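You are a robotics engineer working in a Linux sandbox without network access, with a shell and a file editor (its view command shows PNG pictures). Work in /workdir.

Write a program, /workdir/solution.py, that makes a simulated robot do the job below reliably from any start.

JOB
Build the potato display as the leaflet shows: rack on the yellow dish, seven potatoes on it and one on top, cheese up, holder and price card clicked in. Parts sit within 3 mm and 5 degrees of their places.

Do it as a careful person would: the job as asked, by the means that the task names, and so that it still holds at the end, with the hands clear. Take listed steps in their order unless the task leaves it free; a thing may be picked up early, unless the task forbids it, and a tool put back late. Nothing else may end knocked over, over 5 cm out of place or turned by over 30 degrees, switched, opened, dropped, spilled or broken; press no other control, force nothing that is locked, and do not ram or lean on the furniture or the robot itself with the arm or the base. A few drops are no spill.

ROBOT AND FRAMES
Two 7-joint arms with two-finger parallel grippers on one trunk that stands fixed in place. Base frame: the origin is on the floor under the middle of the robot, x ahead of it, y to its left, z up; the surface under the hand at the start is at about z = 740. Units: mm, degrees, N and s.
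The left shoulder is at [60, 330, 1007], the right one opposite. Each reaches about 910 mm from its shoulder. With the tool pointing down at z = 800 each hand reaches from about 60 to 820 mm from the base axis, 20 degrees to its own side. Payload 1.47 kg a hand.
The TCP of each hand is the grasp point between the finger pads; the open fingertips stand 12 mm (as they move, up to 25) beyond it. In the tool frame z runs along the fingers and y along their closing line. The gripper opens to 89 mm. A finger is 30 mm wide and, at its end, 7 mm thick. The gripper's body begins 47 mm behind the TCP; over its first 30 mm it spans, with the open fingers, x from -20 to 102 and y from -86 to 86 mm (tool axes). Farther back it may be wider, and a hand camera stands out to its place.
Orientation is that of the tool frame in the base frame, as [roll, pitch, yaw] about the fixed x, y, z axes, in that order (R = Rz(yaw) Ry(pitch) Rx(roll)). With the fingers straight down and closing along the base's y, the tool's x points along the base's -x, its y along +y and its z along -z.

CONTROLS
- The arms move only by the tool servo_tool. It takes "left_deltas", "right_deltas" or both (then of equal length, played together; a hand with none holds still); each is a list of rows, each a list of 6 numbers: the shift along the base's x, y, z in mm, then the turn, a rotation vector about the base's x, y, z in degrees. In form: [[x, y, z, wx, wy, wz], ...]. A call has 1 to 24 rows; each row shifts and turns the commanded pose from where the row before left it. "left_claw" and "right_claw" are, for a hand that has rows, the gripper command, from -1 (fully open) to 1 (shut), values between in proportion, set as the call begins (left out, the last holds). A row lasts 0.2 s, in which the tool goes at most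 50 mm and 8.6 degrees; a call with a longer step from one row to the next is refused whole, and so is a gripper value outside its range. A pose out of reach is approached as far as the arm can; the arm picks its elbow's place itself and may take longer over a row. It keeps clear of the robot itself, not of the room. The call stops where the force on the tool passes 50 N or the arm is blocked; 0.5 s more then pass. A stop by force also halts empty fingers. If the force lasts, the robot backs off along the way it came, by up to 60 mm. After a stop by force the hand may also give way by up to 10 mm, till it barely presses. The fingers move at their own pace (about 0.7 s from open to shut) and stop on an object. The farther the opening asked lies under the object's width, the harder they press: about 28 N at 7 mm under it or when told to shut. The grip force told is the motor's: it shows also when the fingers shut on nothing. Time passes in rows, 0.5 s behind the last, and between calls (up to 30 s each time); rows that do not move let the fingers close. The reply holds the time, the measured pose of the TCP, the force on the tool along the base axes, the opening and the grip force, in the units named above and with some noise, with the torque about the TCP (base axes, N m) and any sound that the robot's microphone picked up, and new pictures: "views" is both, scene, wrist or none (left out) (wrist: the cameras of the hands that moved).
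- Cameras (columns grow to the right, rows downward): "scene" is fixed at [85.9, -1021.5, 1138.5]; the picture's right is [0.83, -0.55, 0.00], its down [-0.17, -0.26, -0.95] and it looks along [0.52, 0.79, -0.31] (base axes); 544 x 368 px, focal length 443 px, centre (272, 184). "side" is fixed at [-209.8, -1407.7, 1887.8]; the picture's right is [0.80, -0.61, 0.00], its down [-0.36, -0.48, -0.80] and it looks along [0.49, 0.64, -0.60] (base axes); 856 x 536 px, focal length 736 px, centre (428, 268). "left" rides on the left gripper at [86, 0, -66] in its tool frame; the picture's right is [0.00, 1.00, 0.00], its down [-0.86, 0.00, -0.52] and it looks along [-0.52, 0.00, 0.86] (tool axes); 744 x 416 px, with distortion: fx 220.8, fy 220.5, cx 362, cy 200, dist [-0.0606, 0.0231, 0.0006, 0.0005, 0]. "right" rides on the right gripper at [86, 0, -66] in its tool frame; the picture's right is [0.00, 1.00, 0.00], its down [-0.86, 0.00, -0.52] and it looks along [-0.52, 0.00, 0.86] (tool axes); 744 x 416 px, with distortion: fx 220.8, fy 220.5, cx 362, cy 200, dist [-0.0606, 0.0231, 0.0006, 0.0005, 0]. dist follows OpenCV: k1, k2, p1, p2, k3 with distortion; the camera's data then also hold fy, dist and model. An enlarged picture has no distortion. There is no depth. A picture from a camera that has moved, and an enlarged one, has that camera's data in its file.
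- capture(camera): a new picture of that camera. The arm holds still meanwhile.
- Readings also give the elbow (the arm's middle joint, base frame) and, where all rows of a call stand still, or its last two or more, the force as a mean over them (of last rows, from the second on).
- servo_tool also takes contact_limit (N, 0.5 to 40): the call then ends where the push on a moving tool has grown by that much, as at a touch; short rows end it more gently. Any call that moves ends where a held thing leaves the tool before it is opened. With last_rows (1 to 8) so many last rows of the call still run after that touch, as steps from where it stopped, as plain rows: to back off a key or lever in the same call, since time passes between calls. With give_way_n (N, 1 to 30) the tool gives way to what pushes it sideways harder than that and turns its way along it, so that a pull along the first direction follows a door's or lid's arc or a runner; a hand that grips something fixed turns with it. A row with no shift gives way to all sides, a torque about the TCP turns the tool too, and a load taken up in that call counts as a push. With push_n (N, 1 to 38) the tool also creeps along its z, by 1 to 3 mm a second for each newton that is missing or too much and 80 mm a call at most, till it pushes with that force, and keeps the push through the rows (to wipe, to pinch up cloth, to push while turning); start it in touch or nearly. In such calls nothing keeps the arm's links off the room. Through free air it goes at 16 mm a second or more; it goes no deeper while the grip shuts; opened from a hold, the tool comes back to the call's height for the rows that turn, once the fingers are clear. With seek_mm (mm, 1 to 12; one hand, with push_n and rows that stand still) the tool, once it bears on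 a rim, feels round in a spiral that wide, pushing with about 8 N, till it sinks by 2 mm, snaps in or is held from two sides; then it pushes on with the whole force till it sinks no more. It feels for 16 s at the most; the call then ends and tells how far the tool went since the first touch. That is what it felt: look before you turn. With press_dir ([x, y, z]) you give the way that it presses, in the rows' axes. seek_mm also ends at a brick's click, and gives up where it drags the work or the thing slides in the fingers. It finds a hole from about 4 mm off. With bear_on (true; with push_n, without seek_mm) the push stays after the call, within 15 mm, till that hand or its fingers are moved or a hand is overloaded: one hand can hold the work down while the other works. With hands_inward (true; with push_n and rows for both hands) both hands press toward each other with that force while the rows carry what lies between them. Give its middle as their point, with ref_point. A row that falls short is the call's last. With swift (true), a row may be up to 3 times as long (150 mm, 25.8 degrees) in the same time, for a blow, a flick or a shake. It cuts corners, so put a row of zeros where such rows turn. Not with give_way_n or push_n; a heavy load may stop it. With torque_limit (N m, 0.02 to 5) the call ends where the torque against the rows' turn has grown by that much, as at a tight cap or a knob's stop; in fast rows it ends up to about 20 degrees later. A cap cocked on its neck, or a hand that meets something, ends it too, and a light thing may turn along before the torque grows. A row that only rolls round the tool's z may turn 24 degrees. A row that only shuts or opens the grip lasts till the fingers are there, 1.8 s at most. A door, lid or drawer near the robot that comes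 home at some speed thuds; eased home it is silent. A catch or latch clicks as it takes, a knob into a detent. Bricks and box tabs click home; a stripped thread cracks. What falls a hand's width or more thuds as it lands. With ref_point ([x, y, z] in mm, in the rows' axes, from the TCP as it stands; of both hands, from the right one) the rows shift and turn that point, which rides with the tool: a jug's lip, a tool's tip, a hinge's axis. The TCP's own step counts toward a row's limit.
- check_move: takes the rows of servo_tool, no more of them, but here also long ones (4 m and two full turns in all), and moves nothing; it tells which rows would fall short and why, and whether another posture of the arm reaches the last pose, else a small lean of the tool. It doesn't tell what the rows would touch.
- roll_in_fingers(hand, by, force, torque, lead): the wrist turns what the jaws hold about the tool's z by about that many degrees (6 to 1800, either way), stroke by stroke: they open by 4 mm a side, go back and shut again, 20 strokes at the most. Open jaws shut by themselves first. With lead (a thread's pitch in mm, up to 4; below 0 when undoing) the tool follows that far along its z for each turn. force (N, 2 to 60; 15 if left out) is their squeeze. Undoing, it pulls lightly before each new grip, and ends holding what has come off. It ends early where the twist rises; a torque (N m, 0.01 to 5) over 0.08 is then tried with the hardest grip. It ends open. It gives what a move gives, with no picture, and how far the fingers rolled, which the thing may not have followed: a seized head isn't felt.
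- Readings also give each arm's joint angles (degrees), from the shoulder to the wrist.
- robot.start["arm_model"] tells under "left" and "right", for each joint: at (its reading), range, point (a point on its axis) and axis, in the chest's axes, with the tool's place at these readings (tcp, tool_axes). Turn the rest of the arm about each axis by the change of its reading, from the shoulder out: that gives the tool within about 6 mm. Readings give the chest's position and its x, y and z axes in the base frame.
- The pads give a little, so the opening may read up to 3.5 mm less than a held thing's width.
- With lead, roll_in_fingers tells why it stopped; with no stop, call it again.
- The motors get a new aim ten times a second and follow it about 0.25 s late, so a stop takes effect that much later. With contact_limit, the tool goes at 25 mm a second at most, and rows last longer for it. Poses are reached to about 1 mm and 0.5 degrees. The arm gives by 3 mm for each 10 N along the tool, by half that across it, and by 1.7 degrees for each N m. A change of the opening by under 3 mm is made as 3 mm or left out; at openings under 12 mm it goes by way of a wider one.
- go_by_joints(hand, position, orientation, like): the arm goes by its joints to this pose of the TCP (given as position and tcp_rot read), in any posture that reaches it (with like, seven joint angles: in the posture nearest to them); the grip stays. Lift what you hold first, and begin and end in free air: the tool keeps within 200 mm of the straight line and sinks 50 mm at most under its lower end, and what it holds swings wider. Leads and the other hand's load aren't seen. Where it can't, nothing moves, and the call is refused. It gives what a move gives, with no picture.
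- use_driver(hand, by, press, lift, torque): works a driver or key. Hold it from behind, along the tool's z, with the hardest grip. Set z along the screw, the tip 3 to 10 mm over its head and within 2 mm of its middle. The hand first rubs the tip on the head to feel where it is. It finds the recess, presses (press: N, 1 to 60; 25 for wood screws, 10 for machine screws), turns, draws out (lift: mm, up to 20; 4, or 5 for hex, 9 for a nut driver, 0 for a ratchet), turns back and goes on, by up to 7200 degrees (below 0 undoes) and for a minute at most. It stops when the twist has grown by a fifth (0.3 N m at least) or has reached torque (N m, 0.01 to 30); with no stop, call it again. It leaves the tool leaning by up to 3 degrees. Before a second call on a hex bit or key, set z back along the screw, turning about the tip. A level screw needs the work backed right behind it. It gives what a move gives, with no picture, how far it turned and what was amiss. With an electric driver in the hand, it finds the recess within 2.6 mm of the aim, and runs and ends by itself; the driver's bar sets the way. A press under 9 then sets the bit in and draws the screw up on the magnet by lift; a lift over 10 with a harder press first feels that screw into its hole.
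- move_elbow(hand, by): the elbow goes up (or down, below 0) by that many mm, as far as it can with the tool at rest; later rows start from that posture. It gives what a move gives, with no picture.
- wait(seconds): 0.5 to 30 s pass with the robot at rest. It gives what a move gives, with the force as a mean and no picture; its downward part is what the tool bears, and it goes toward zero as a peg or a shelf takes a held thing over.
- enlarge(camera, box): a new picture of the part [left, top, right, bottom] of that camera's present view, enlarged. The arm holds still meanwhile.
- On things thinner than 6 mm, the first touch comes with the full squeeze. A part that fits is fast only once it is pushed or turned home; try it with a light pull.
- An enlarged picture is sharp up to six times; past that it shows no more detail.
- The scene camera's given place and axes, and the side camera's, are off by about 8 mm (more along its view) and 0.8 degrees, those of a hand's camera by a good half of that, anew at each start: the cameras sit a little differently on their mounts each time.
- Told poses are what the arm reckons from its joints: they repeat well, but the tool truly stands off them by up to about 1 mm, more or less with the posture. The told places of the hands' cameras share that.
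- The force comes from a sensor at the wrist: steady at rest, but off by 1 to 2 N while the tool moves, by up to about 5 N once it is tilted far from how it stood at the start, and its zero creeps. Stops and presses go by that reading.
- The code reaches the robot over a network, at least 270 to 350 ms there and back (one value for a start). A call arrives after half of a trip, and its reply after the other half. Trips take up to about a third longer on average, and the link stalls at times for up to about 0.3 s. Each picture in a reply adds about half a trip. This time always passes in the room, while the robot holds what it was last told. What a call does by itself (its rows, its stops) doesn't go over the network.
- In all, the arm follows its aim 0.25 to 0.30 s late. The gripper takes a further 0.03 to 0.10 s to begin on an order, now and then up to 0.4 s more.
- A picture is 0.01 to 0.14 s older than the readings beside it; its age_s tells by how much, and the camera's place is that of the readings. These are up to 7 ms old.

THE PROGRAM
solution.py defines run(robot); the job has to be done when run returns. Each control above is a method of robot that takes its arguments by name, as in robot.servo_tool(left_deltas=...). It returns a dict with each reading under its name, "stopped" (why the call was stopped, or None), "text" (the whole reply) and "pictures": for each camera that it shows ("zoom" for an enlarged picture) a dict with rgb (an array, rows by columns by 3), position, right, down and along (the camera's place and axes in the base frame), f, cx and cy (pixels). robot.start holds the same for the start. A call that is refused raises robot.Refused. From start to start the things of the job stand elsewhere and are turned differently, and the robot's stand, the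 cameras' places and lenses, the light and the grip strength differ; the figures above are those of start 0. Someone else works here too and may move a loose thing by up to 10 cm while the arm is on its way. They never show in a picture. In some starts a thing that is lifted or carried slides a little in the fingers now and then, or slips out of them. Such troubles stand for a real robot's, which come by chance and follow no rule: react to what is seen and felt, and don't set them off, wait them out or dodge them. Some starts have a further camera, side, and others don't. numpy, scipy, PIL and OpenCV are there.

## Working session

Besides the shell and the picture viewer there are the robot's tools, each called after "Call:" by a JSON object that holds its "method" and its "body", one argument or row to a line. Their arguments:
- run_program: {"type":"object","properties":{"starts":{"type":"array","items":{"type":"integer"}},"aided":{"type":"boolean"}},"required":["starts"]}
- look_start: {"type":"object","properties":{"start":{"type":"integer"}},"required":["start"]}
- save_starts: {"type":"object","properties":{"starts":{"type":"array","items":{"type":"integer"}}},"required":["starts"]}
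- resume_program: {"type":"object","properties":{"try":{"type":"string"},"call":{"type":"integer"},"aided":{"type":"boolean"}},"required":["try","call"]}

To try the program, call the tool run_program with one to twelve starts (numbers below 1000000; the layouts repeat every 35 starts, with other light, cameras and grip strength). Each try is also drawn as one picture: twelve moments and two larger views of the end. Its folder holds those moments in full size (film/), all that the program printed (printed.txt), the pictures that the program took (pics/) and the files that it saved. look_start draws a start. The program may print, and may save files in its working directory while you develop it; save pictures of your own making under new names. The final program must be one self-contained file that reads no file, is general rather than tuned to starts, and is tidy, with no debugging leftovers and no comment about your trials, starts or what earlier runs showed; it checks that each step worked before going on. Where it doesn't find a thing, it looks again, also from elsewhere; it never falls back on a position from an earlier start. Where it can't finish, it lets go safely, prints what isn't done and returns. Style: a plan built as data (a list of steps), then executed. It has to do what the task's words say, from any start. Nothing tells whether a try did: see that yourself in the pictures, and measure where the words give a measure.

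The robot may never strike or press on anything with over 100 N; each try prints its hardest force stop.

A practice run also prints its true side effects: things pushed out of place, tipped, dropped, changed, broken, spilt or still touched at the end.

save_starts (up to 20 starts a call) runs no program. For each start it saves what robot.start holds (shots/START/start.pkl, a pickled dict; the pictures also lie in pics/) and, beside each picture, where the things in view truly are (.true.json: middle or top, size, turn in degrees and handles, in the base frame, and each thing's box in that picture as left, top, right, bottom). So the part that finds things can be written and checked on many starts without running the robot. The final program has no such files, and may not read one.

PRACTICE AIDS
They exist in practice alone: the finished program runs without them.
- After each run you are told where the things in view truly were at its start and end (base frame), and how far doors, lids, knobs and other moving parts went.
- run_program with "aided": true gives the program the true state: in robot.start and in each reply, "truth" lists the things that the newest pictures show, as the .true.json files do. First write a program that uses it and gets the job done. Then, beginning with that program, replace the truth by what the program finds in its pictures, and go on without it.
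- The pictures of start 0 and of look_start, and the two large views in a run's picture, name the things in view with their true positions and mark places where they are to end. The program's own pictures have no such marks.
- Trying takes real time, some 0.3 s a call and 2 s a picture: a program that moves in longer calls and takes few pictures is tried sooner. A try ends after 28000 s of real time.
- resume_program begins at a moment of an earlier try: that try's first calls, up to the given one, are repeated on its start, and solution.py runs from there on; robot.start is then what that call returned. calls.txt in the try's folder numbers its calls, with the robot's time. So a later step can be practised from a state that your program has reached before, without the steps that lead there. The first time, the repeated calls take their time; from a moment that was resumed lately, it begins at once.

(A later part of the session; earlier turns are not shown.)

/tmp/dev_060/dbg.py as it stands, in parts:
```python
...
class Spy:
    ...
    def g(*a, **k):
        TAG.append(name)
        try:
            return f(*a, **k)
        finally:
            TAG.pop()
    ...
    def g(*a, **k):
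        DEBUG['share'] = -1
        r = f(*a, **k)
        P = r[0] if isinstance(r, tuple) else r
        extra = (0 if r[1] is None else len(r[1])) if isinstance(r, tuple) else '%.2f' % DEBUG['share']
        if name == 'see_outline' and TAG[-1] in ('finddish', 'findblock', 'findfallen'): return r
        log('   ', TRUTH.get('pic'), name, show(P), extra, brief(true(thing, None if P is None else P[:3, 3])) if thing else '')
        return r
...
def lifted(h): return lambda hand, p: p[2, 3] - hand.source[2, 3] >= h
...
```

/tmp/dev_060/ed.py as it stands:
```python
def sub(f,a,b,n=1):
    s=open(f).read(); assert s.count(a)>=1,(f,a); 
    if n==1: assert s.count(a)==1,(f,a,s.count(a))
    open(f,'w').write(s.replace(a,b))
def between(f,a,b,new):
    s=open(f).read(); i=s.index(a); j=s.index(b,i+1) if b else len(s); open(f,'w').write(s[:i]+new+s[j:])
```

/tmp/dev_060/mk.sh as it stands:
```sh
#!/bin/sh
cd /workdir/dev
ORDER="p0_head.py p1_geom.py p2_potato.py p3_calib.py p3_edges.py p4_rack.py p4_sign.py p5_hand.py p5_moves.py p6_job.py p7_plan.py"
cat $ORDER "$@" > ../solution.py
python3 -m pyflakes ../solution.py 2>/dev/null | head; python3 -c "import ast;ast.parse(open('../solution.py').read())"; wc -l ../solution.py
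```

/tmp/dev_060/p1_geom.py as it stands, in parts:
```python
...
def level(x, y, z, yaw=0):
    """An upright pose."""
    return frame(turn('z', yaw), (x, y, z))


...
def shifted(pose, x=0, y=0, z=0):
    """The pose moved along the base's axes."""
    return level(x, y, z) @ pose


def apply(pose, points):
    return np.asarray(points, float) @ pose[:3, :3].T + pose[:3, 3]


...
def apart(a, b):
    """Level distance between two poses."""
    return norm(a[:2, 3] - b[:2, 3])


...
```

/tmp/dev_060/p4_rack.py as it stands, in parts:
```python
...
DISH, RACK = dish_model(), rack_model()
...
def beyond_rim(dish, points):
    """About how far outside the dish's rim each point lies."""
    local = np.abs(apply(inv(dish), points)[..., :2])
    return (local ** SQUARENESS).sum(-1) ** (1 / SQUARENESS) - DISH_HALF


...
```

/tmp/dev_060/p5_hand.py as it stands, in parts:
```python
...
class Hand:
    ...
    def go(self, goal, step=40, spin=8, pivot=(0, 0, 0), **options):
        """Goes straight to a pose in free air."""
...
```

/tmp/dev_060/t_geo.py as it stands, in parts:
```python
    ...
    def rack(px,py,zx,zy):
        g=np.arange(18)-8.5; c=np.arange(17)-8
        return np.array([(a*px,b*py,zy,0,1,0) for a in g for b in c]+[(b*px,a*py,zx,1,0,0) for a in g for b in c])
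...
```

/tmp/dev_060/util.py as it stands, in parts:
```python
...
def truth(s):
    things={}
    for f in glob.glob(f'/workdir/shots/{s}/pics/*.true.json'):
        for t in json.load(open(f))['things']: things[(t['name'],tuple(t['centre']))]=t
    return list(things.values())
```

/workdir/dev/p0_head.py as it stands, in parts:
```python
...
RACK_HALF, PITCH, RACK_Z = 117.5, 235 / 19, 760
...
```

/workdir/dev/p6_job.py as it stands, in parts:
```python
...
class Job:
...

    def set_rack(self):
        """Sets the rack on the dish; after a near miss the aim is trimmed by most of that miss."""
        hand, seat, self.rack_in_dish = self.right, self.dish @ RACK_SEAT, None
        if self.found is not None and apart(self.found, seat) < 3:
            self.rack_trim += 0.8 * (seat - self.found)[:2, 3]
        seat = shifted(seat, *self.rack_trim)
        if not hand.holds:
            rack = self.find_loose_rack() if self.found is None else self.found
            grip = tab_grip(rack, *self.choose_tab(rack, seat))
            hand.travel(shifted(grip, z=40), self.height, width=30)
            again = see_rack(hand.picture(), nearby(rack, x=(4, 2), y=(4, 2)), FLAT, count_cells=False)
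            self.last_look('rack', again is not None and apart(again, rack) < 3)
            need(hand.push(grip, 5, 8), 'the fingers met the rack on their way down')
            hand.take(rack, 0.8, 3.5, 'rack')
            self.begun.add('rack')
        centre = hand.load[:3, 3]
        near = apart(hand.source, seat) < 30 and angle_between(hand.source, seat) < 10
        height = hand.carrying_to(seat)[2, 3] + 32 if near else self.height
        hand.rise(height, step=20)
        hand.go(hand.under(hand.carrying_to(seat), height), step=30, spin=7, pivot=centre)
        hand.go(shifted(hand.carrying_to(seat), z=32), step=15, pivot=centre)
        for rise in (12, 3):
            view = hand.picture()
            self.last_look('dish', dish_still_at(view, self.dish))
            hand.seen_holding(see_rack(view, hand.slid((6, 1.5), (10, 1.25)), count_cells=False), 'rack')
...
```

```bash
cd /workdir/dev; cat p1_geom.py p2_potato.py p3_calib.py p3_edges.py
```

```text
# ---------------------------------------------------------------- geometry

def turn(axis, degrees):
    return cv2.Rodrigues(np.radians(degrees) * np.eye(3)['xyz'.index(axis)])[0]


def frame(axes=np.eye(3), origin=(0, 0, 0)):
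    pose = np.eye(4)
    pose[:3, :3], pose[:3, 3] = axes, origin
    return pose


def level(x, y, z, yaw=0):
    """An upright pose."""
    return frame(turn('z', yaw), (x, y, z))


def twist(values):
    """The pose given by three shifts and a rotation vector."""
    return frame(Rotation.from_rotvec(values[3:], degrees=True).as_matrix(), values[:3])


def shifted(pose, x=0, y=0, z=0):
    """The pose moved along the base's axes."""
    return level(x, y, z) @ pose


def apply(pose, points):
    return np.asarray(points, float) @ pose[:3, :3].T + pose[:3, 3]


def placed(pose, balls):
    """Balls (rows of x, y, z and radius) that are given in a pose's axes, in the base frame."""
    balls = np.array(balls, float)
    return np.c_[apply(pose, balls[:, :3]), balls[:, 3]]


def wrap(angle, period=360):
    return (angle + period / 2) % period - period / 2


def yaw_of(pose):
    return np.degrees(np.arctan2(pose[1, 0] - pose[0, 1], pose[0, 0] + pose[1, 1]))


def tilt_of(pose):
    return np.degrees(np.arccos(np.clip(pose[2, 2], -1, 1)))


def upright(pose, z=None):
    return level(pose[0, 3], pose[1, 3], pose[2, 3] if z is None else z, yaw_of(pose))


def apart(a, b):
    """Level distance between two poses."""
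    return norm(a[:2, 3] - b[:2, 3])


def angle_between(a, b):
    return np.degrees(Rotation.from_matrix(a[:3, :3].T @ b[:3, :3]).magnitude())


def line(start, end, count):
    return np.linspace(start, end, count)


class View:
    """A picture and the place of its camera."""

    def __init__(self, picture, mount=np.eye(4)):
        self.rgb = np.asarray(picture['rgb'])[..., :3].astype(np.float32)
        axes = np.array([picture['right'], picture['down'], picture['along']], float).T
        self.told = frame(Rotation.from_matrix(axes).as_matrix(), picture['position'])
        self.pose = self.told @ mount
        self.focal = np.array([picture['f'], picture.get('fy') or picture['f']], float)
        self.centre = np.array([picture['cx'], picture['cy']], float) - 0.5
        self.lens = np.zeros(5) if picture.get('dist') is None else np.array(picture['dist'], float)

    def project(self, points, camera=None):
        local = apply(inv(self.pose if camera is None else camera), points)
        depth = np.maximum(local[..., 2], 1e-3)
        x, y = np.clip(local[..., 0] / depth, -9, 9), np.clip(local[..., 1] / depth, -9, 9)
        k1, k2, p1, p2, k3 = self.lens
        r2 = x * x + y * y
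        gain = 1 + r2 * (k1 + r2 * (k2 + r2 * k3))
        bent = [x * gain + 2 * p1 * x * y + p2 * (r2 + 2 * x * x), y * gain + p1 * (r2 + 2 * y * y) + 2 * p2 * x * y]
        return np.stack(bent, -1) * self.focal + self.centre

    def rays(self, pixels):
        plain = ((np.asarray(pixels, float) - self.centre) / self.focal).reshape(-1, 1, 2)
        plain = cv2.undistortPointsIter(plain, np.eye(3), self.lens, None, None, (3, 30, 1e-8))
        return np.c_[plain.reshape(-1, 2), np.ones(len(plain))] @ self.pose[:3, :3].T

    def on_plane(self, rays, plane):
        """Where rays from the camera meet the x-y plane of a pose, in that pose's axes."""
        eye, rays = apply(inv(plane), self.pose[:3, 3]), rays @ plane[:3, :3]
        return eye[:2] - rays[:, :2] * eye[2] / rays[:, 2:]

    def scale(self, point):
        """Pixels to the millimetre at a point."""
        return self.focal[0] / max(apply(inv(self.pose), point)[2], 20)

    def sample(self, image, points):
        """The image's values at a 2-D array of points; NaN outside the picture."""
        pixels = np.clip(self.project(points), -9, 9999).astype(np.float32)
        return cv2.remap(image.astype(np.float32), pixels, None, cv2.INTER_LINEAR, borderValue=(np.nan,) * 4)

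    def plan(self, image, plane, half, step):
        """The image redrawn on a plane: rows along its x, columns along its y."""
        x, y = (np.arange(-h, h + step / 2, step) for h in half)
        grid = np.stack([*np.meshgrid(x, y, indexing='ij'), np.zeros((len(x), len(y)))], -1)
        return self.sample(image, apply(plane, grid))


# ---------------------------------------------------------------- seeing potatoes

def find_specks(view, scale):
    """Pixel positions of the dark green specks on cheese; overexposed cheese looks greener than it is."""
    image = cv2.GaussianBlur(view.rgb, (0, 0), max(0.6, 0.16 * scale)) + 4
    size = max(int(4.5 * scale) | 1, 5)
    disc = cv2.getStructuringElement(cv2.MORPH_ELLIPSE, (size, size))
    red, green = (cv2.morphologyEx(image[..., k], cv2.MORPH_CLOSE, disc) for k in (0, 1))
    blue = cv2.blur(image[..., 2], (size, size))
    dark, greenish = 1 - image[..., 0] / red, np.interp(red, (240, 258), (0.9, 0.78)) * green / red
    mask = (dark > 0.24) & (image[..., 1] / image[..., 0] > greenish) & (blue < 0.72 * red) & (red > 45)
    count, labels, stats, _ = cv2.connectedComponentsWithStats(mask.astype(np.uint8))
    label, weight = labels[mask], dark[mask] - 0.15
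    total = np.bincount(label, weight, count) + 1e-9
    centres = np.c_[np.bincount(label, weight * columns, count), np.bincount(label, weight * rows, count)]
    area = stats[:, cv2.CC_STAT_AREA] / scale ** 2
    return (centres / total[:, None])[(area > 0.25) & (area < 20) & (total > 1e-6)]


def vote_shift(view, rays, guess, radius):
    """The shift in the guess's plane that puts most of the pattern on specks, and its votes."""
    bins = 2 * int(radius) + 1
    cells = np.rint(view.on_plane(rays, guess)[:, None] - SPECKS[:, :2]).reshape(-1, 2) + bins // 2
    cells = cells[((cells >= 0) & (cells < bins)).all(1)].astype(int)
    votes = np.bincount(cells @ (bins, 1), minlength=bins ** 2).reshape(bins, bins).astype(np.float32)
    votes = cv2.GaussianBlur(votes, (0, 0), 0.8, borderType=cv2.BORDER_CONSTANT)
    x, y = np.unravel_index(votes.argmax(), votes.shape)
    return votes.max(), shifted(guess, *guess[:3, :2] @ (x - bins // 2, y - bins // 2))


def match_specks(view, pixels, pose, scale):
    """Refines a potato's pose; returns it with the pattern's points and the pixels matched to them."""
    tree = cKDTree(pixels)
    for gate in (2.5, 1.8, 1.2, 0.8, 0.5, 0.4):
        distance, nearest = tree.query(view.project(apply(pose, SPECKS)))
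        points, seen = SPECKS[distance < gate * scale], pixels[nearest[distance < gate * scale]]
        if len(points) < 8:
            break

        def misfit(change):
            error = (view.project(apply(pose @ twist(change), points)) - seen).ravel() / scale
            return np.r_[error, change * 0.02]

        pose = pose @ twist(least_squares(misfit, np.zeros(6), loss='cauchy', f_scale=gate / 3, max_nfev=8).x)
    return pose, points, seen


def see_potato(view, guesses, radius):
    """The pose of the potato near one of the guesses (or None), and the matches that it rests on.

    The guesses come in batches, the likeliest first; a batch is only tried while no good match is found."""
    best, scale = (None, [], None), None
    for batch in guesses:
        if scale is None:
            scale = view.scale(batch[0][:3, 3])
            pixels = find_specks(view, scale)
        if len(pixels) < 14:
            break
        rays = view.rays(pixels)
        for _, start in sorted((vote_shift(view, rays, guess, radius) for guess in batch), key=lambda v: -v[0])[:10]:
            best = max(best, match_specks(view, pixels, start, scale), key=lambda match: len(match[1]))
            if len(best[1]) >= 26:
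                return best
    return best if len(best[1]) >= 17 else (None, None, None)


def any_way_round(pose):
    return [pose @ level(0, 0, 0, yaw) for yaw in range(0, 360, 4)]


def tipped(blob, tilt, headings):
    """Guesses for a potato that has tipped by that much, its cheese looking one of those ways."""
    middle = blob[:3, 3] - (0, 0, 20)
    return [guess for heading in headings
            for guess in any_way_round(frame(turn('z', heading) @ turn('y', tilt), middle) @ level(0, 0, 20))]


def any_way_up(pose):
    """Batches of guesses for a potato whose cheese shows from above."""
    yield any_way_round(pose)
    for tilt in (41, 22, 60):
        yield tipped(pose, tilt, range(0, 360, 20))


def leaning(pose):
    """Guesses for a potato that may have turned a little in the fingers."""
    return nearby(pose, roll=(8, 8), pitch=(18, 6), yaw=(10, 5))


def spot_potatoes(view, height):
    """Rough poses of yellow or brown things as thick as a potato whose tops lie at that height."""
    cast = np.median(view.rgb / (view.rgb.mean(-1, keepdims=True) + 1), (0, 1))
    red, green, blue = np.moveaxis(view.rgb / cast, -1, 0)
    tint = (np.min([red, 1.6 * green, 1.5 * red - 0.5 * green], 0) - blue) / (red + 110)
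    mask = cv2.GaussianBlur(np.nan_to_num(table_map(view, tint, height - 12, 2)), (0, 0), 1.5) > 0.13
    mask = cv2.morphologyEx(mask.astype(np.uint8), cv2.MORPH_CLOSE, (np.hypot(*stencil_axes(8, 2)) < 9).astype(np.uint8))
    depth = cv2.GaussianBlur(2 * cv2.distanceTransform(mask, cv2.DIST_L2, 5), (0, 0), 2)
    return [level(*table_point(row, column, 2), height) for value, row, column in peaks(depth, 60, 23) if value > 11]


def see_face_down(view, blob):
    """A potato that shows only its skin, as four poses that each lean a little another way; or none."""
    angle = np.radians(np.arange(0, 360, 6))
    rim = outline(loop(np.c_[np.c_[np.cos(angle), np.sin(angle)] * POTATO_HALF, 0 * angle]), 50)
    guesses = nearby(shifted(blob, z=-28), x=(12, 3), y=(12, 3), yaw=(90, 10))
    pose = see_outline([(view, rim, woodiness)], guesses, FLAT, gap=3, least=0.12)
    return [] if pose is None else [pose @ level(0, 0, 7, yaw) @ frame(turn('y', 175)) for yaw in (90, 270, 0, 180)]


def find_tray(blobs):
    """The middle of the three rows of potatoes among yellow things, or None."""
    if len(blobs) < 6:
        return None
    middles = np.array([blob[:3, 3] - (x, y, 0) for blob in blobs for x in (-97, 0, 97) for y in (-84, 0, 84)])
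    votes = norm(middles[:, None] - middles, axis=-1) < 22
    best = votes[votes.sum(1).argmax()]
    return level(*middles[best].mean(0)) if best.sum() >= 6 else None


def solve_mount(sightings, potato):
    """The camera's offset on its mount that agrees with all sightings of a potato, and the misfit left.

    The pictures tell the potato's height least well, so the given one is kept unless they speak against it.
    """
    def misfit(change, stiffness):
        mount, pose = twist(change[:6]), potato @ twist(change[6:])
        errors = [(view.project(apply(pose, points), view.told @ mount) - seen) / view.scale(potato[:3, 3])
                  for view, points, seen in sightings]
        return np.r_[np.concatenate(errors).ravel(), change[:3] * 0.05, change[3:6] * 0.5, change[8] * stiffness]

    free, kept = (least_squares(misfit, np.zeros(12), args=(stiffness,)) for stiffness in (0, 3))
    return twist((kept if abs(free.x[8]) < 3.5 else free).x[:6]), np.sqrt(np.mean(free.fun ** 2))


# ---------------------------------------------------------------- fitting outlines to pictures

def outline(segments, spacing):
    """Points along straight segments, each with the direction of its segment."""
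    rows = []
    for start, end in np.array(segments, float):
        count = max(1, round(norm(end - start) / spacing))
        rows += [[*(start + (end - start) * (k + 0.5) / count), *(end - start) / norm(end - start)] for k in range(count)]
    return np.array(rows)


def loop(corners):
    return list(zip(corners, np.roll(corners, -1, 0)))


def wire_response(profiles):
    """High where a profile crosses something thin, be it lighter or darker than its ground."""
    ground = np.median(profiles, 1, keepdims=True)
    return gaussian_filter1d(norm(profiles - ground, axis=-1), 2.5, axis=1)


def whiteness(rgb):
    return rgb[..., 2]


def lightness(rgb):
    return 100 * np.log(rgb[..., 2] + 20)


def woodiness(rgb):
    return 200 * (rgb[..., 0] - rgb[..., 2]) / (rgb[..., 0] + rgb[..., 2] + 30)


def greyness(rgb):
    return -woodiness(rgb)


def blackness(view, part=0.45):
    """A quality that is highest on all that is as dark as the holder's bar, so that the slot in it makes no edge."""
    floor = part * np.median(view.rgb.max(-1))
    return lambda rgb: -60 * np.log(np.maximum(rgb.max(-1), floor))


def likeness(view, plane, half):
    """A quality that is highest at the colour that a patch of a plane has between its print and shadows."""
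    colour = np.percentile(np.nan_to_num(view.plan(view.rgb, plane, half, 2)).reshape(-1, 3), 80, 0)
    return lambda rgb: -60 * norm(np.log((rgb + 20) / (colour + 20)), axis=-1)


def trace(view, pose, model, response, reach):
    """Looks across each point of a model for its line; returns those that are found, with pixel and normal."""
    points, along = apply(pose, model[:, :3]), model[:, 3:6] @ pose[:3, :3].T
    across = np.cross(points - view.pose[:3, 3], along)
    across /= norm(across, axis=1, keepdims=True)
    step = max(0.25, reach / 16)
    offsets = np.arange(-16, 17) * step
    strip = points[:, None] + offsets[:, None] * across[:, None]
    profiles = np.mean([view.sample(view.rgb, strip + slide * along[:, None]) for slide in (-2, -1, 0, 1, 2)], 0)
    inside = np.isfinite(profiles).all((1, 2))
    strength = response(np.nan_to_num(profiles))
    best = (strength * np.exp(-0.5 * (offsets / reach) ** 2))[:, 1:-1].argmax(1) + 1
    before, peak, after = (strength[np.arange(len(best)), best + k] for k in (-1, 0, 1))
    offset = offsets[best] + step * np.clip((before - after) / np.minimum(2 * (before + after - 2 * peak), -1e-6), -1, 1)
    found = inside & (peak > 5) & (np.abs(offset) < 1.1 * reach)
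    pixels = view.project(points + offset[:, None] * across)
    tangent = view.project(points + offset[:, None] * across + along) - pixels
    normal = tangent[:, ::-1] * (1, -1) / (norm(tangent, axis=1, keepdims=True) + 1e-9)
    size = np.abs(((view.project(points + across) - view.project(points)) * normal).sum(1)) + 1e-9
    return model[found, :3], pixels[found], (normal / size[:, None])[found], inside.sum()


def fit_outline(looks, pose, reaches, free):
    """Fits a pose to looks (a view, a model and a response each); returns it with the share of the models that agrees."""
    free, share = [AXES.index(axis) for axis in free], 0
    for reach in reaches:
        traces = [(view, *trace(view, pose, model, response, reach)) for view, model, response in looks]

        def moved(change):
            values = np.zeros(6)
            values[free] = change
            return pose @ twist(values)

        def misfit(change):
            trial = moved(change)
            return np.concatenate([((view.project(apply(trial, points)) - pixels) * normal).sum(1)
                                   for view, points, pixels, normal, _ in traces] + [change * 0.05])

        fit = least_squares(misfit, np.zeros(len(free)), loss='cauchy', f_scale=reach / 4, max_nfev=12)
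        pose = moved(fit.x)
        share = (np.abs(fit.fun[:-len(free)]) < 0.7).sum() / max(20, sum(t[-1] for t in traces))
    return pose, share


def drop_of(quality):
    return lambda profiles: -4 * gaussian_filter1d(quality(profiles), 1.5, axis=1, order=1)


def see_outline(looks, guesses, free, gap=2, least=0.5, tries=1):
    """The pose near one of the guesses at which each look's quality drops across its model's outline, or None."""
    score = 0
    for view, model, quality in looks:
        points = np.array([apply(guess, model[:, :3]) for guess in guesses])
        across = np.cross(points - view.pose[:3, 3], np.array([model[:, 3:] @ guess[:3, :3].T for guess in guesses]))
        across *= gap / norm(across, axis=-1, keepdims=True)
        image = cv2.GaussianBlur(quality(view.rgb), (0, 0), max(0.6, 0.5 * gap * view.scale(points[0].mean(0))))
        score += np.nansum(np.clip(view.sample(image, points - across) - view.sample(image, points + across), -25, 25), 1)
    looks = [(view, model, drop_of(quality)) for view, model, quality in looks]
    for start in (guesses[k] for k in np.argsort(-score)[:tries]):
        pose, share = fit_outline(looks, start, (2 * gap, max(gap, 2), 2, 2), free)
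        if share > least and apart(pose, start) < 6 * gap:
            return pose
    return None


def nearby(pose, **ranges):
    """Poses round one, in steps along or about its own axes; each range is a span and a step."""
    steps = [np.arange(-span, span + 1e-6, step) for span, step in (ranges.get(axis, (0, 1)) for axis in AXES)]
    return [pose @ twist(values) for values in itertools.product(*steps)]


def peaks(score, count, gap):
    """The highest cells of a map, no two closer than the gap."""
    score, found = np.nan_to_num(score, nan=-np.inf), []
    rows, columns = np.indices(score.shape)
    for _ in range(count):
        row, column = np.unravel_index(score.argmax(), score.shape)
        found.append((score[row, column], row, column))
        score[np.hypot(rows - row, columns - column) < gap] = -np.inf
    return found


def stand_out(image, inner, outer):
    """How far an image's mean under one stencil exceeds its mean under another, for each place."""
    known = np.isfinite(image).astype(np.float32)
    means = []
    for stencil in (inner, outer):
        stencil = stencil.astype(np.float32) / stencil.sum()
        total, cover = (cv2.filter2D(layer, -1, stencil, borderType=cv2.BORDER_CONSTANT)
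                        for layer in (np.nan_to_num(image), known))
        means.append(np.where(cover > 0.5, total / np.maximum(cover, 0.5), np.nan))
    return means[0] - means[1]


def stencil_axes(radius, step, yaw=0):
    x, y = np.mgrid[-(radius // step):radius // step + 1, -(radius // step):radius // step + 1] * step
    cos, sin = np.cos(np.radians(yaw)), np.sin(np.radians(yaw))
    return x * cos + y * sin, y * cos - x * sin


def table_map(view, image, height, step):
    """An image redrawn on a level plane over the work table."""
    return view.plan(image, level(*TABLE_MIDDLE, height), TABLE_HALF, step)


def table_point(row, column, step):
    return np.array(TABLE_MIDDLE) - TABLE_HALF + step * np.array([row, column])
```

```bash
cd /workdir/dev; cat p4_rack.py; sed -n 1,131p p4_sign.py; sed -n 160,200p p4_sign.py
```

```text
# ---------------------------------------------------------------- seeing the dish and the rack

def dish_model():
    angle = np.radians(np.arange(0, 360, 3.0))
    radius = DISH_HALF / (np.abs(np.cos(angle)) ** SQUARENESS + np.abs(np.sin(angle)) ** SQUARENESS) ** (1 / SQUARENESS)
    return outline(loop(np.c_[radius * np.cos(angle), radius * np.sin(angle), 0 * angle]), 50)


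def rack_model():
    """The middle of each piece of wire between two crossings, the frame's straight parts included."""
    wires, cells = (np.arange(20) - 9.5) * PITCH, (np.arange(19) - 9) * PITCH
    pieces = [(a, b) for a in wires for b in cells if abs(a) + abs(b) < 18 * PITCH]
    return np.array([(a, b, 0.8 * (abs(a) < 110), 0, 1, 0) for a, b in pieces]
                    + [(b, a, -0.8 * (abs(a) < 110), 1, 0, 0) for a, b in pieces])


DISH, RACK = dish_model(), rack_model()
RACK_REAR = RACK[(RACK[:, 1] > 75) & (np.abs(RACK[:, 0]) > 28)]


def beyond_rim(dish, points):
    """About how far outside the dish's rim each point lies."""
    local = np.abs(apply(inv(dish), points)[..., :2])
    return (local ** SQUARENESS).sum(-1) ** (1 / SQUARENESS) - DISH_HALF


def spot_dish(view):
    """Rough poses of large white things in a wide picture, likeliest first."""
    radius = np.hypot(*stencil_axes(200, 8))
    score = stand_out(table_map(view, whiteness(view.rgb), RIM_Z, 8), radius < 125, (radius > 160) & (radius < 200))
    return [level(*table_point(row, column, 8), RIM_Z, -90) for value, row, column in peaks(score, 3, 20) if value > 15]


def see_dish(view, guess):
    """The pose of the dish's rim near a guess, its y axis pointing away from the robot, or None."""
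    guesses = nearby(guess, x=(24, 4), y=(24, 4), yaw=(40, 10))
    pose = see_outline([(view, DISH, whiteness)], guesses, FLAT + ('z',), gap=4, tries=10)
    if pose is None or abs(pose[2, 3] - RIM_Z) > 6:
        return None
    return level(*pose[:3, 3], yaw_of(guess) + wrap(yaw_of(pose) - yaw_of(guess), 90))


def dish_still_at(view, dish):
    """Whether the stretch of rim that shows beside a rack held over it lies where it did."""
    eye = eye_in(view, dish)
    arc = DISH[(DISH[:, 0] * np.sign(eye[0]) > 127) & (DISH[:, 1] * np.sign(eye[1]) > -40), :3]
    inside, outside = (view.sample(whiteness(view.rgb), apply(dish, arc[:, None] * parts[:, None]))
                       for parts in (np.linspace(0.96, 0.995, 8), np.linspace(1.035, 1.1, 8)))
    return np.mean(inside.max(1) > 1.08 * outside.max(1)) > 0.6


def wiriness(view, point):
    """High on thin grey things; NaN on and beside black and coloured things."""
    scale = view.scale(point)
    image = cv2.GaussianBlur(view.rgb, (0, 0), max(0.6, 0.45 * scale))
    ground = cv2.medianBlur(np.clip(image, 0, 255).astype(np.uint8), max(5, int(7 * scale) | 1)).astype(np.float32)
    detail = cv2.GaussianBlur(norm(image - ground, axis=-1), (0, 0), max(0.5, 0.5 * scale))
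    plain = (ground.max(-1) > 45) & (ground.min(-1) > 0.55 * ground.max(-1))
    plain = cv2.erode(plain.astype(np.uint8), np.ones((5, 5)))
    return np.where(plain, np.tanh(detail / (6 + 0.06 * ground.mean(-1))), np.nan)


def spot_rack(view, height):
    """Rough poses of wiry squares at a height, likeliest first; at the table's height white things don't count."""
    wires = table_map(view, np.nan_to_num(wiriness(view, (*TABLE_MIDDLE, height))), height, 2)
    grey = cv2.GaussianBlur(table_map(view, view.rgb.mean(-1), height, 2), (5, 5), 2)
    white = (grey > 1.25 * np.nanmedian(grey)) & (height < RIM_Z)
    wires = cv2.GaussianBlur(wires * ~white, (3, 3), 2)[::3, ::3]
    scores = []
    for yaw in range(0, 90, 6):
        side = np.abs(stencil_axes(204, 6, yaw)).max(0)
        scores.append(np.nan_to_num(stand_out(wires, side < 118, (side > 126) & (side < 146)), nan=-1))
    return [level(*table_point(row, column, 6), height, 6 * np.argmax(scores, 0)[row, column])
            for value, row, column in peaks(np.max(scores, 0), 3, 25) if value > 0.05]


def grid_contrast(view, wires, poses, model):
    """For each pose and piece of wire, how much more wiry the picture is on it than beside it."""
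    gaps = model[:, :3] + PITCH / 2 * model[:, [4, 3, 5]] * np.sign(model[:, :3])
    on, off = (view.sample(wires, np.array([apply(pose, points) for pose in poses])) for points in (model[:, :3], gaps))
    return on - off


def see_rack(view, guesses, free=AXES, count_cells=True, model=RACK):
    """The pose of the rack near one of the guesses, or None."""
    wires = wiriness(view, guesses[0][:3, 3])
    pose = guesses[np.nansum(grid_contrast(view, wires, guesses, model[::3]), 1).argmax()]
    visible = model[np.isfinite(view.sample(wires, apply(pose, model[None, :, :3]))[0])]
    if len(visible) < 30:
        return None
    pose = fit_outline([(view, visible, wire_response)], pose, (4, 3), free)[0]
    if count_cells:
        poses = [pose @ level(x * PITCH, y * PITCH, 0) for x in (0, -1, 1) for y in (0, -1, 1)]
        contrast = grid_contrast(view, wires, poses, RACK)
        usual = np.nansum(contrast[0]) / max(1, np.isfinite(contrast[0]).sum())
        pose = poses[np.nansum(contrast - 0.5 * usual, 1).argmax()]
    pose, share = fit_outline([(view, visible, wire_response)], pose, (3, 2), free)
    return pose if share > 0.4 else None


def rack_way_round(view, pose):
    """Of the rack's four quarter turns the one that has the socket and the sharp corner where they are seen."""
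    wires = np.nan_to_num(wiriness(view, pose[:3, 3]))
    grey = cv2.GaussianBlur(view.rgb.mean(-1), (0, 0), 0.7)
    corner = np.r_[line((-117.5, -117.5, 0), (-117.5, -112, 0), 5), line((-117.5, -117.5, 0), (-112, -117.5, 0), 5)]
    mouth = SOCKET + line((-4, 0, -2), (4, 0, -2), 5)
    lips = np.r_[mouth + (0, 4.3, 2), mouth + (0, -4.3, 2)]
    darkest, lightest = cv2.erode(grey, np.ones((3, 3))), cv2.dilate(grey, np.ones((3, 3)))
    turns = [pose @ level(0, 0, 0, yaw) for yaw in (0, 90, 180, 270)]

    def mean(image, points):
        values = view.sample(image, np.array([apply(turned, points) for turned in turns]))
        return np.nan_to_num(values, nan=float(np.median(image))).mean(1)

    score = mean(wires, corner) + 1.5 * (1 - mean(darkest, mouth) / mean(lightest, lips))
    return turns[score.argmax()] if score.max() - np.sort(score)[-2] > 0.25 else None


def see_lying_rack(view, guess):
    pose = see_rack(view, nearby(guess, x=(18, 2), y=(18, 2), yaw=(6, 1.5)), free=FLAT)
    return None if pose is None else rack_way_round(view, pose)


# ---------------------------------------------------------------- seeing the block, the holder and the card

HOLDER_STAND, CARD_STAND = level(-57.5, 0, -22), level(57.5, 0, -22)
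HOLDER_LYING = frame(turn('x', -88.5)) @ level(0, 0, -123)
CARD_LYING = frame(turn('x', -90)) @ level(0, 0, -35, 180)
CARD_FACE = frame(turn('x', 90), (0, 0, 32))
CARD_CORNERS = np.array([(-45, 35, 0), (45, 35, 0), (45, -35, 0), (-45, -35, 0)], float)


def silhouette(box, eye, spacing=4):
    """The outline of a box (lowest and highest corner) as seen from a point; the box lies on the same side all round."""
    box, edges = np.array(box, float), []
    for axis, side in itertools.product(range(3), (0, 1)):
        if (eye[axis] - box[side, axis]) * (2 * side - 1) > 0:
            corners = [np.roll((side, u, v), axis) for u, v in ((0, 0), (1, 0), (1, 1), (0, 1))][::2 * side - 1]
            edges += loop(np.array([box[corner, range(3)] for corner in corners]))
    pairs = [(tuple(a), tuple(b)) for a, b in edges]
    return outline([(a, b) for a, b in pairs if (b, a) not in pairs], spacing)


def hidden(points, box, eye):
    """Which points lie behind a box as seen from a point."""
    with np.errstate(divide='ignore'):
        cuts = (np.array(box, float)[:, None] - eye) / (points[:, :3] - eye)
    enter, leave = cuts.min(0).max(1), cuts.max(0).min(1)
    return (enter < leave) & (enter < 1)


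def eye_in(view, pose):
    return apply(inv(pose), view.pose[:3, 3])


def block_model(view, pose):
    return silhouette(BLOCK, eye_in(view, pose), 6)


def bar_model(view, pose, lowest=0, box=BAR):
    """The bar's outline above a height; its short ends, which tell where it lies lengthwise, count threefold."""
    edges = silhouette(box, eye_in(view, pose), 3)
    return np.repeat(edges, np.where(np.abs(edges[:, 3]) < 0.5, 3, 1) * (edges[:, 2] >= lowest), 0)


def tip_model(view, pose):
    edges = silhouette(STEM, eye_in(view, pose), 1)
    return edges[edges[:, 2] < 4]


def holder_model(view, pose, lowest, box=BAR):
    """The bar's outline, and that of the stem above a height, which runs the other way as the stem is the lighter."""
    eye = eye_in(view, pose)
    bar, stem = bar_model(view, pose, 0, box), silhouette(STEM, eye, 2.5)
    stem = stem[(stem[:, 2] >= lowest) & (stem[:, 2] < STEM[1][2] - 2) & ~hidden(stem, BAR, eye)]
    return np.r_[bar * (1, 1, 1, -1, -1, -1), stem]


def card_model(view, pose, lowest):
    edges = silhouette(CARD, eye_in(view, pose), 3)
    return edges[edges[:, 2] >= lowest]


def see_card_at_bar(view, holder, guesses, heights):
    """The pose of a card in the plane of the holder's bar, going by its edges between two heights; or None."""
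    likely = guesses[len(guesses) // 2]
    corners = view.project(apply(holder, list(itertools.product(*zip(*BAR)))))
    cv2.fillConvexPoly(view.rgb, cv2.convexHull(corners.astype(np.int32)), (np.nan,) * 3)
    edges = card_model(view, likely, heights[0])
    look = view, edges[edges[:, 2] < heights[1]], likeness(view, likely @ CARD_FACE, (32, 12))
    return see_outline([look], guesses, UPRIGHT, least=0.6)


def spot_block(view):
    """Rough poses of wooden oblongs of the block's size, likeliest first."""
    wood, yaws, scores = table_map(view, np.clip(woodiness(view.rgb), 0, 70), BLOCK_Z - 7, 4), range(-174, 1, 6), []
    for yaw in yaws:
        x, y = np.abs(stencil_axes(160, 4, yaw)) - np.reshape(BLOCK[1][:2], (2, 1, 1))
        inner, outer = (x < -5) & (y < -4), (x < 35) & (y < 34) & ((x > 9) | (y > 14))
        scores.append(np.nan_to_num(stand_out(wood, inner, outer), nan=-1))
    return [level(*table_point(row, column, 4), BLOCK_Z, yaws[np.argmax(scores, 0)[row, column]])
            for value, row, column in peaks(np.max(scores, 0), 8, 30) if value > 12]


def beyond_block(block, points):
    """Level distance of points from the block."""
    return norm(np.maximum(np.abs(apply(inv(block), points)[..., :2]) - BLOCK[1][:2], 0), axis=-1)


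def see_block(view, guess):
    guesses = nearby(guess, x=(28, 4), y=(28, 4), yaw=(12, 3))
    return see_outline([(view, block_model(view, guess), woodiness)], guesses, FLAT, gap=3, least=0.4)


def see_standing_holder(view, block):
    guess = block @ HOLDER_STAND
    guesses = nearby(guess, x=(6, 1.5), y=(6, 1.5), yaw=(8, 4))
    return see_outline([(view, holder_model(view, guess, 26), lightness)], guesses, FLAT)


def see_set_holder(view, seat):
    """The holder near its seat, going by the black top of its bar; or None."""
    looks, light = [(view, bar_model(view, seat, BAR[1][2]), blackness(view))], view.rgb.max(-1)
    holder = see_outline(looks, nearby(seat, x=(4, 2), y=(8, 2), z=(12, 3)), FLAT + ('z',))
    top = view.plan(light, (seat if holder is None else holder) @ level(0, 0, BAR[1][2]), (40, 2), 1)
    return holder if np.median(top) < 0.6 * np.median(light) else None


def see_standing_card(view, block):
    """The card as it stands in its slot, square or askew; or None."""
    guess = block @ CARD_STAND
    looks = [(view, card_model(view, guess, 26), lightness)]
    card = see_outline(looks, nearby(guess, x=(6, 1.5), y=(6, 1.5), yaw=(8, 4)), FLAT, least=0.7)
    if card is None:
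        guesses = nearby(guess @ level(0, 0, 50), x=(36, 3), z=(15, 3), pitch=(30, 6))
        card = see_outline(looks, [pose @ level(0, 0, -35) for pose in guesses], ('y',) + UPRIGHT, least=0.7)
    wood, face = (np.median(view.plan(woodiness(view.rgb), plane, (30, 12), 2)) for plane in (
        block @ HOLDER_STAND @ level(0, 0, 22), (guess if card is None else card) @ frame(turn('x', 90), (0, 0, 50))))
    return card if face < wood - 18 else None


# ---------------------------------------------------------------- seeing a fallen holder or card

def spot_holder(view):
    """Rough poses of black oblongs of the size of the holder's bar."""
    light = table_map(view, view.rgb.max(-1), TABLE_Z + 5, 2).T
    dark = (light < 0.5 * np.nanmedian(light)).astype(np.uint8)
    contours = cv2.findContours(dark, cv2.RETR_LIST, cv2.CHAIN_APPROX_SIMPLE)[0]
    return [level(*table_point(*middle, 2), TABLE_Z + 5, angle + 90 * np.argmax(size))
            for middle, size, angle in map(cv2.minAreaRect, contours) if 38 < max(size) < 60 and 3 < min(size) < 16]




def may_lie(card, block):
    """Whether a card can rest so: about flat, or leaning on the block."""
    return tilt_of(card) < (55 if beyond_block(block, card[:3, 3]) < 55 else 15)


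def spot_cards(view, block):
    """Rough poses of light things of the card's size that rest on the table or the block, best fit first."""
    light, fits = cv2.GaussianBlur(lightness(view.rgb), (0, 0), 1), []
    for rise in (12, 24, 36, 48):
        mask = cv2.morphologyEx((light > np.median(light) + rise).astype(np.uint8), cv2.MORPH_CLOSE, np.ones((5, 5)))
        hulls = map(cv2.convexHull, cv2.findContours(mask, cv2.RETR_LIST, cv2.CHAIN_APPROX_SIMPLE)[0])
        fits += [fit for hull in hulls if cv2.contourArea(hull) > 200 for fit in card_poses(view, hull)]
    return [pose for misfit, pose in sorted(fits, key=lambda fit: fit[0]) if misfit < 4 and may_lie(pose, block)]


def see_lying_card(view, guess, block):
    """The pose of the middle of a fallen card: z leaves its upper face, and y runs toward its title."""
    for start in [pose @ CARD_LYING for pose in spot_cards(view, block) if apart(pose, guess) < 90][:6]:
        look = view, card_model(view, start, 0), lightness
        card = see_outline([look], nearby(start, x=(4, 4), z=(4, 4)), AXES, least=0.7)
        if card is not None and may_lie(card @ inv(CARD_LYING), block):
            ends = [card @ inv(CARD_LYING) @ level(0, 0, 0, yaw) for yaw in (0, 180)]
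            return min(ends, key=lambda end: view.plan(lightness(view.rgb), end @ level(0, 26, 0), (25, 3), 0.5).mean())
    return None


def see_table_edge(view):
    """A pose on the table's front edge where a level hand has room beside the robot's stand; x points inward."""
    edges = outline([((0, 50, 0), (0, -50, 0))], 3)
    guesses = nearby(level(*FREE_EDGE, TABLE_Z), x=(100, 2))
    return see_outline([(view, edges, lightness)], guesses, ('x', 'yaw'), gap=3, least=0.7)
```

```bash
cd /workdir/dev; python3 - <<'E'
from ed import sub, between
sub('p6_job.py', '''    def set_rack(self):
        """Sets''', '''    def slide_clear(self, rack):
        """Moves a rack on the table out from under the dish's rim, so that it can be lifted."""
        tucked = 12 - beyond_rim(self.dish, apply(rack, RACK[:, :3])).min()
        if tucked > 0 and rack[2, 3] < RACK_Z + 5:
            away = (rack - self.dish)[:2, 3] / apart(rack, self.dish)
            self.right.go(shifted(self.right.aim, *1.4 * tucked * away, 5), step=5)

    def set_rack(self):
        """Sets''')
sub('p6_job.py', '''            self.begun.add('rack')
''', '''            self.begun.add('rack')
            self.slide_clear(rack)
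''')
E
cat > /tmp/c6.py <<'E'
from lib import *
print(12-beyond_rim(level(522,-179,811,-87),apply(level(569,-453,760,-16),RACK[:,:3])).min())
for s in range(20):
    T=truth(s); g=lambda n:[t for t in T if t['name']==n][0]
    d,k=g('square yellow dish'),g('potato rack')
    print(s,round(12-beyond_rim(level(*d['centre'],d['yaw']),apply(level(*k['centre'],k['yaw']),RACK[:,:3])).min()),end='; ')
E
./py /tmp/c6.py; cat res.sh; ./mk.sh dbg.py
```

```text
14.082652163107468
0 -85; 1 -44; 2 -57; 3 -51; 4 -36; 5 -26; 6 -35; 7 -22; 8 -59; 9 -68; 10 -85; 11 -36; 12 -47; 13 -35; 14 -35; 15 -29; 16 -32; 17 -17; 18 -38; 19 -56; #!/bin/sh
# res.sh RUN STEP : debug build that resumes from a saved state
cd /workdir/dev; f=$(ls ../runs/$1/state_$2_*.pkl); echo $f
./mk.sh dbg.py; echo "RESUME = '$(base64 -w0 $f)'" >> ../solution.py
2462 ../solution.py
```

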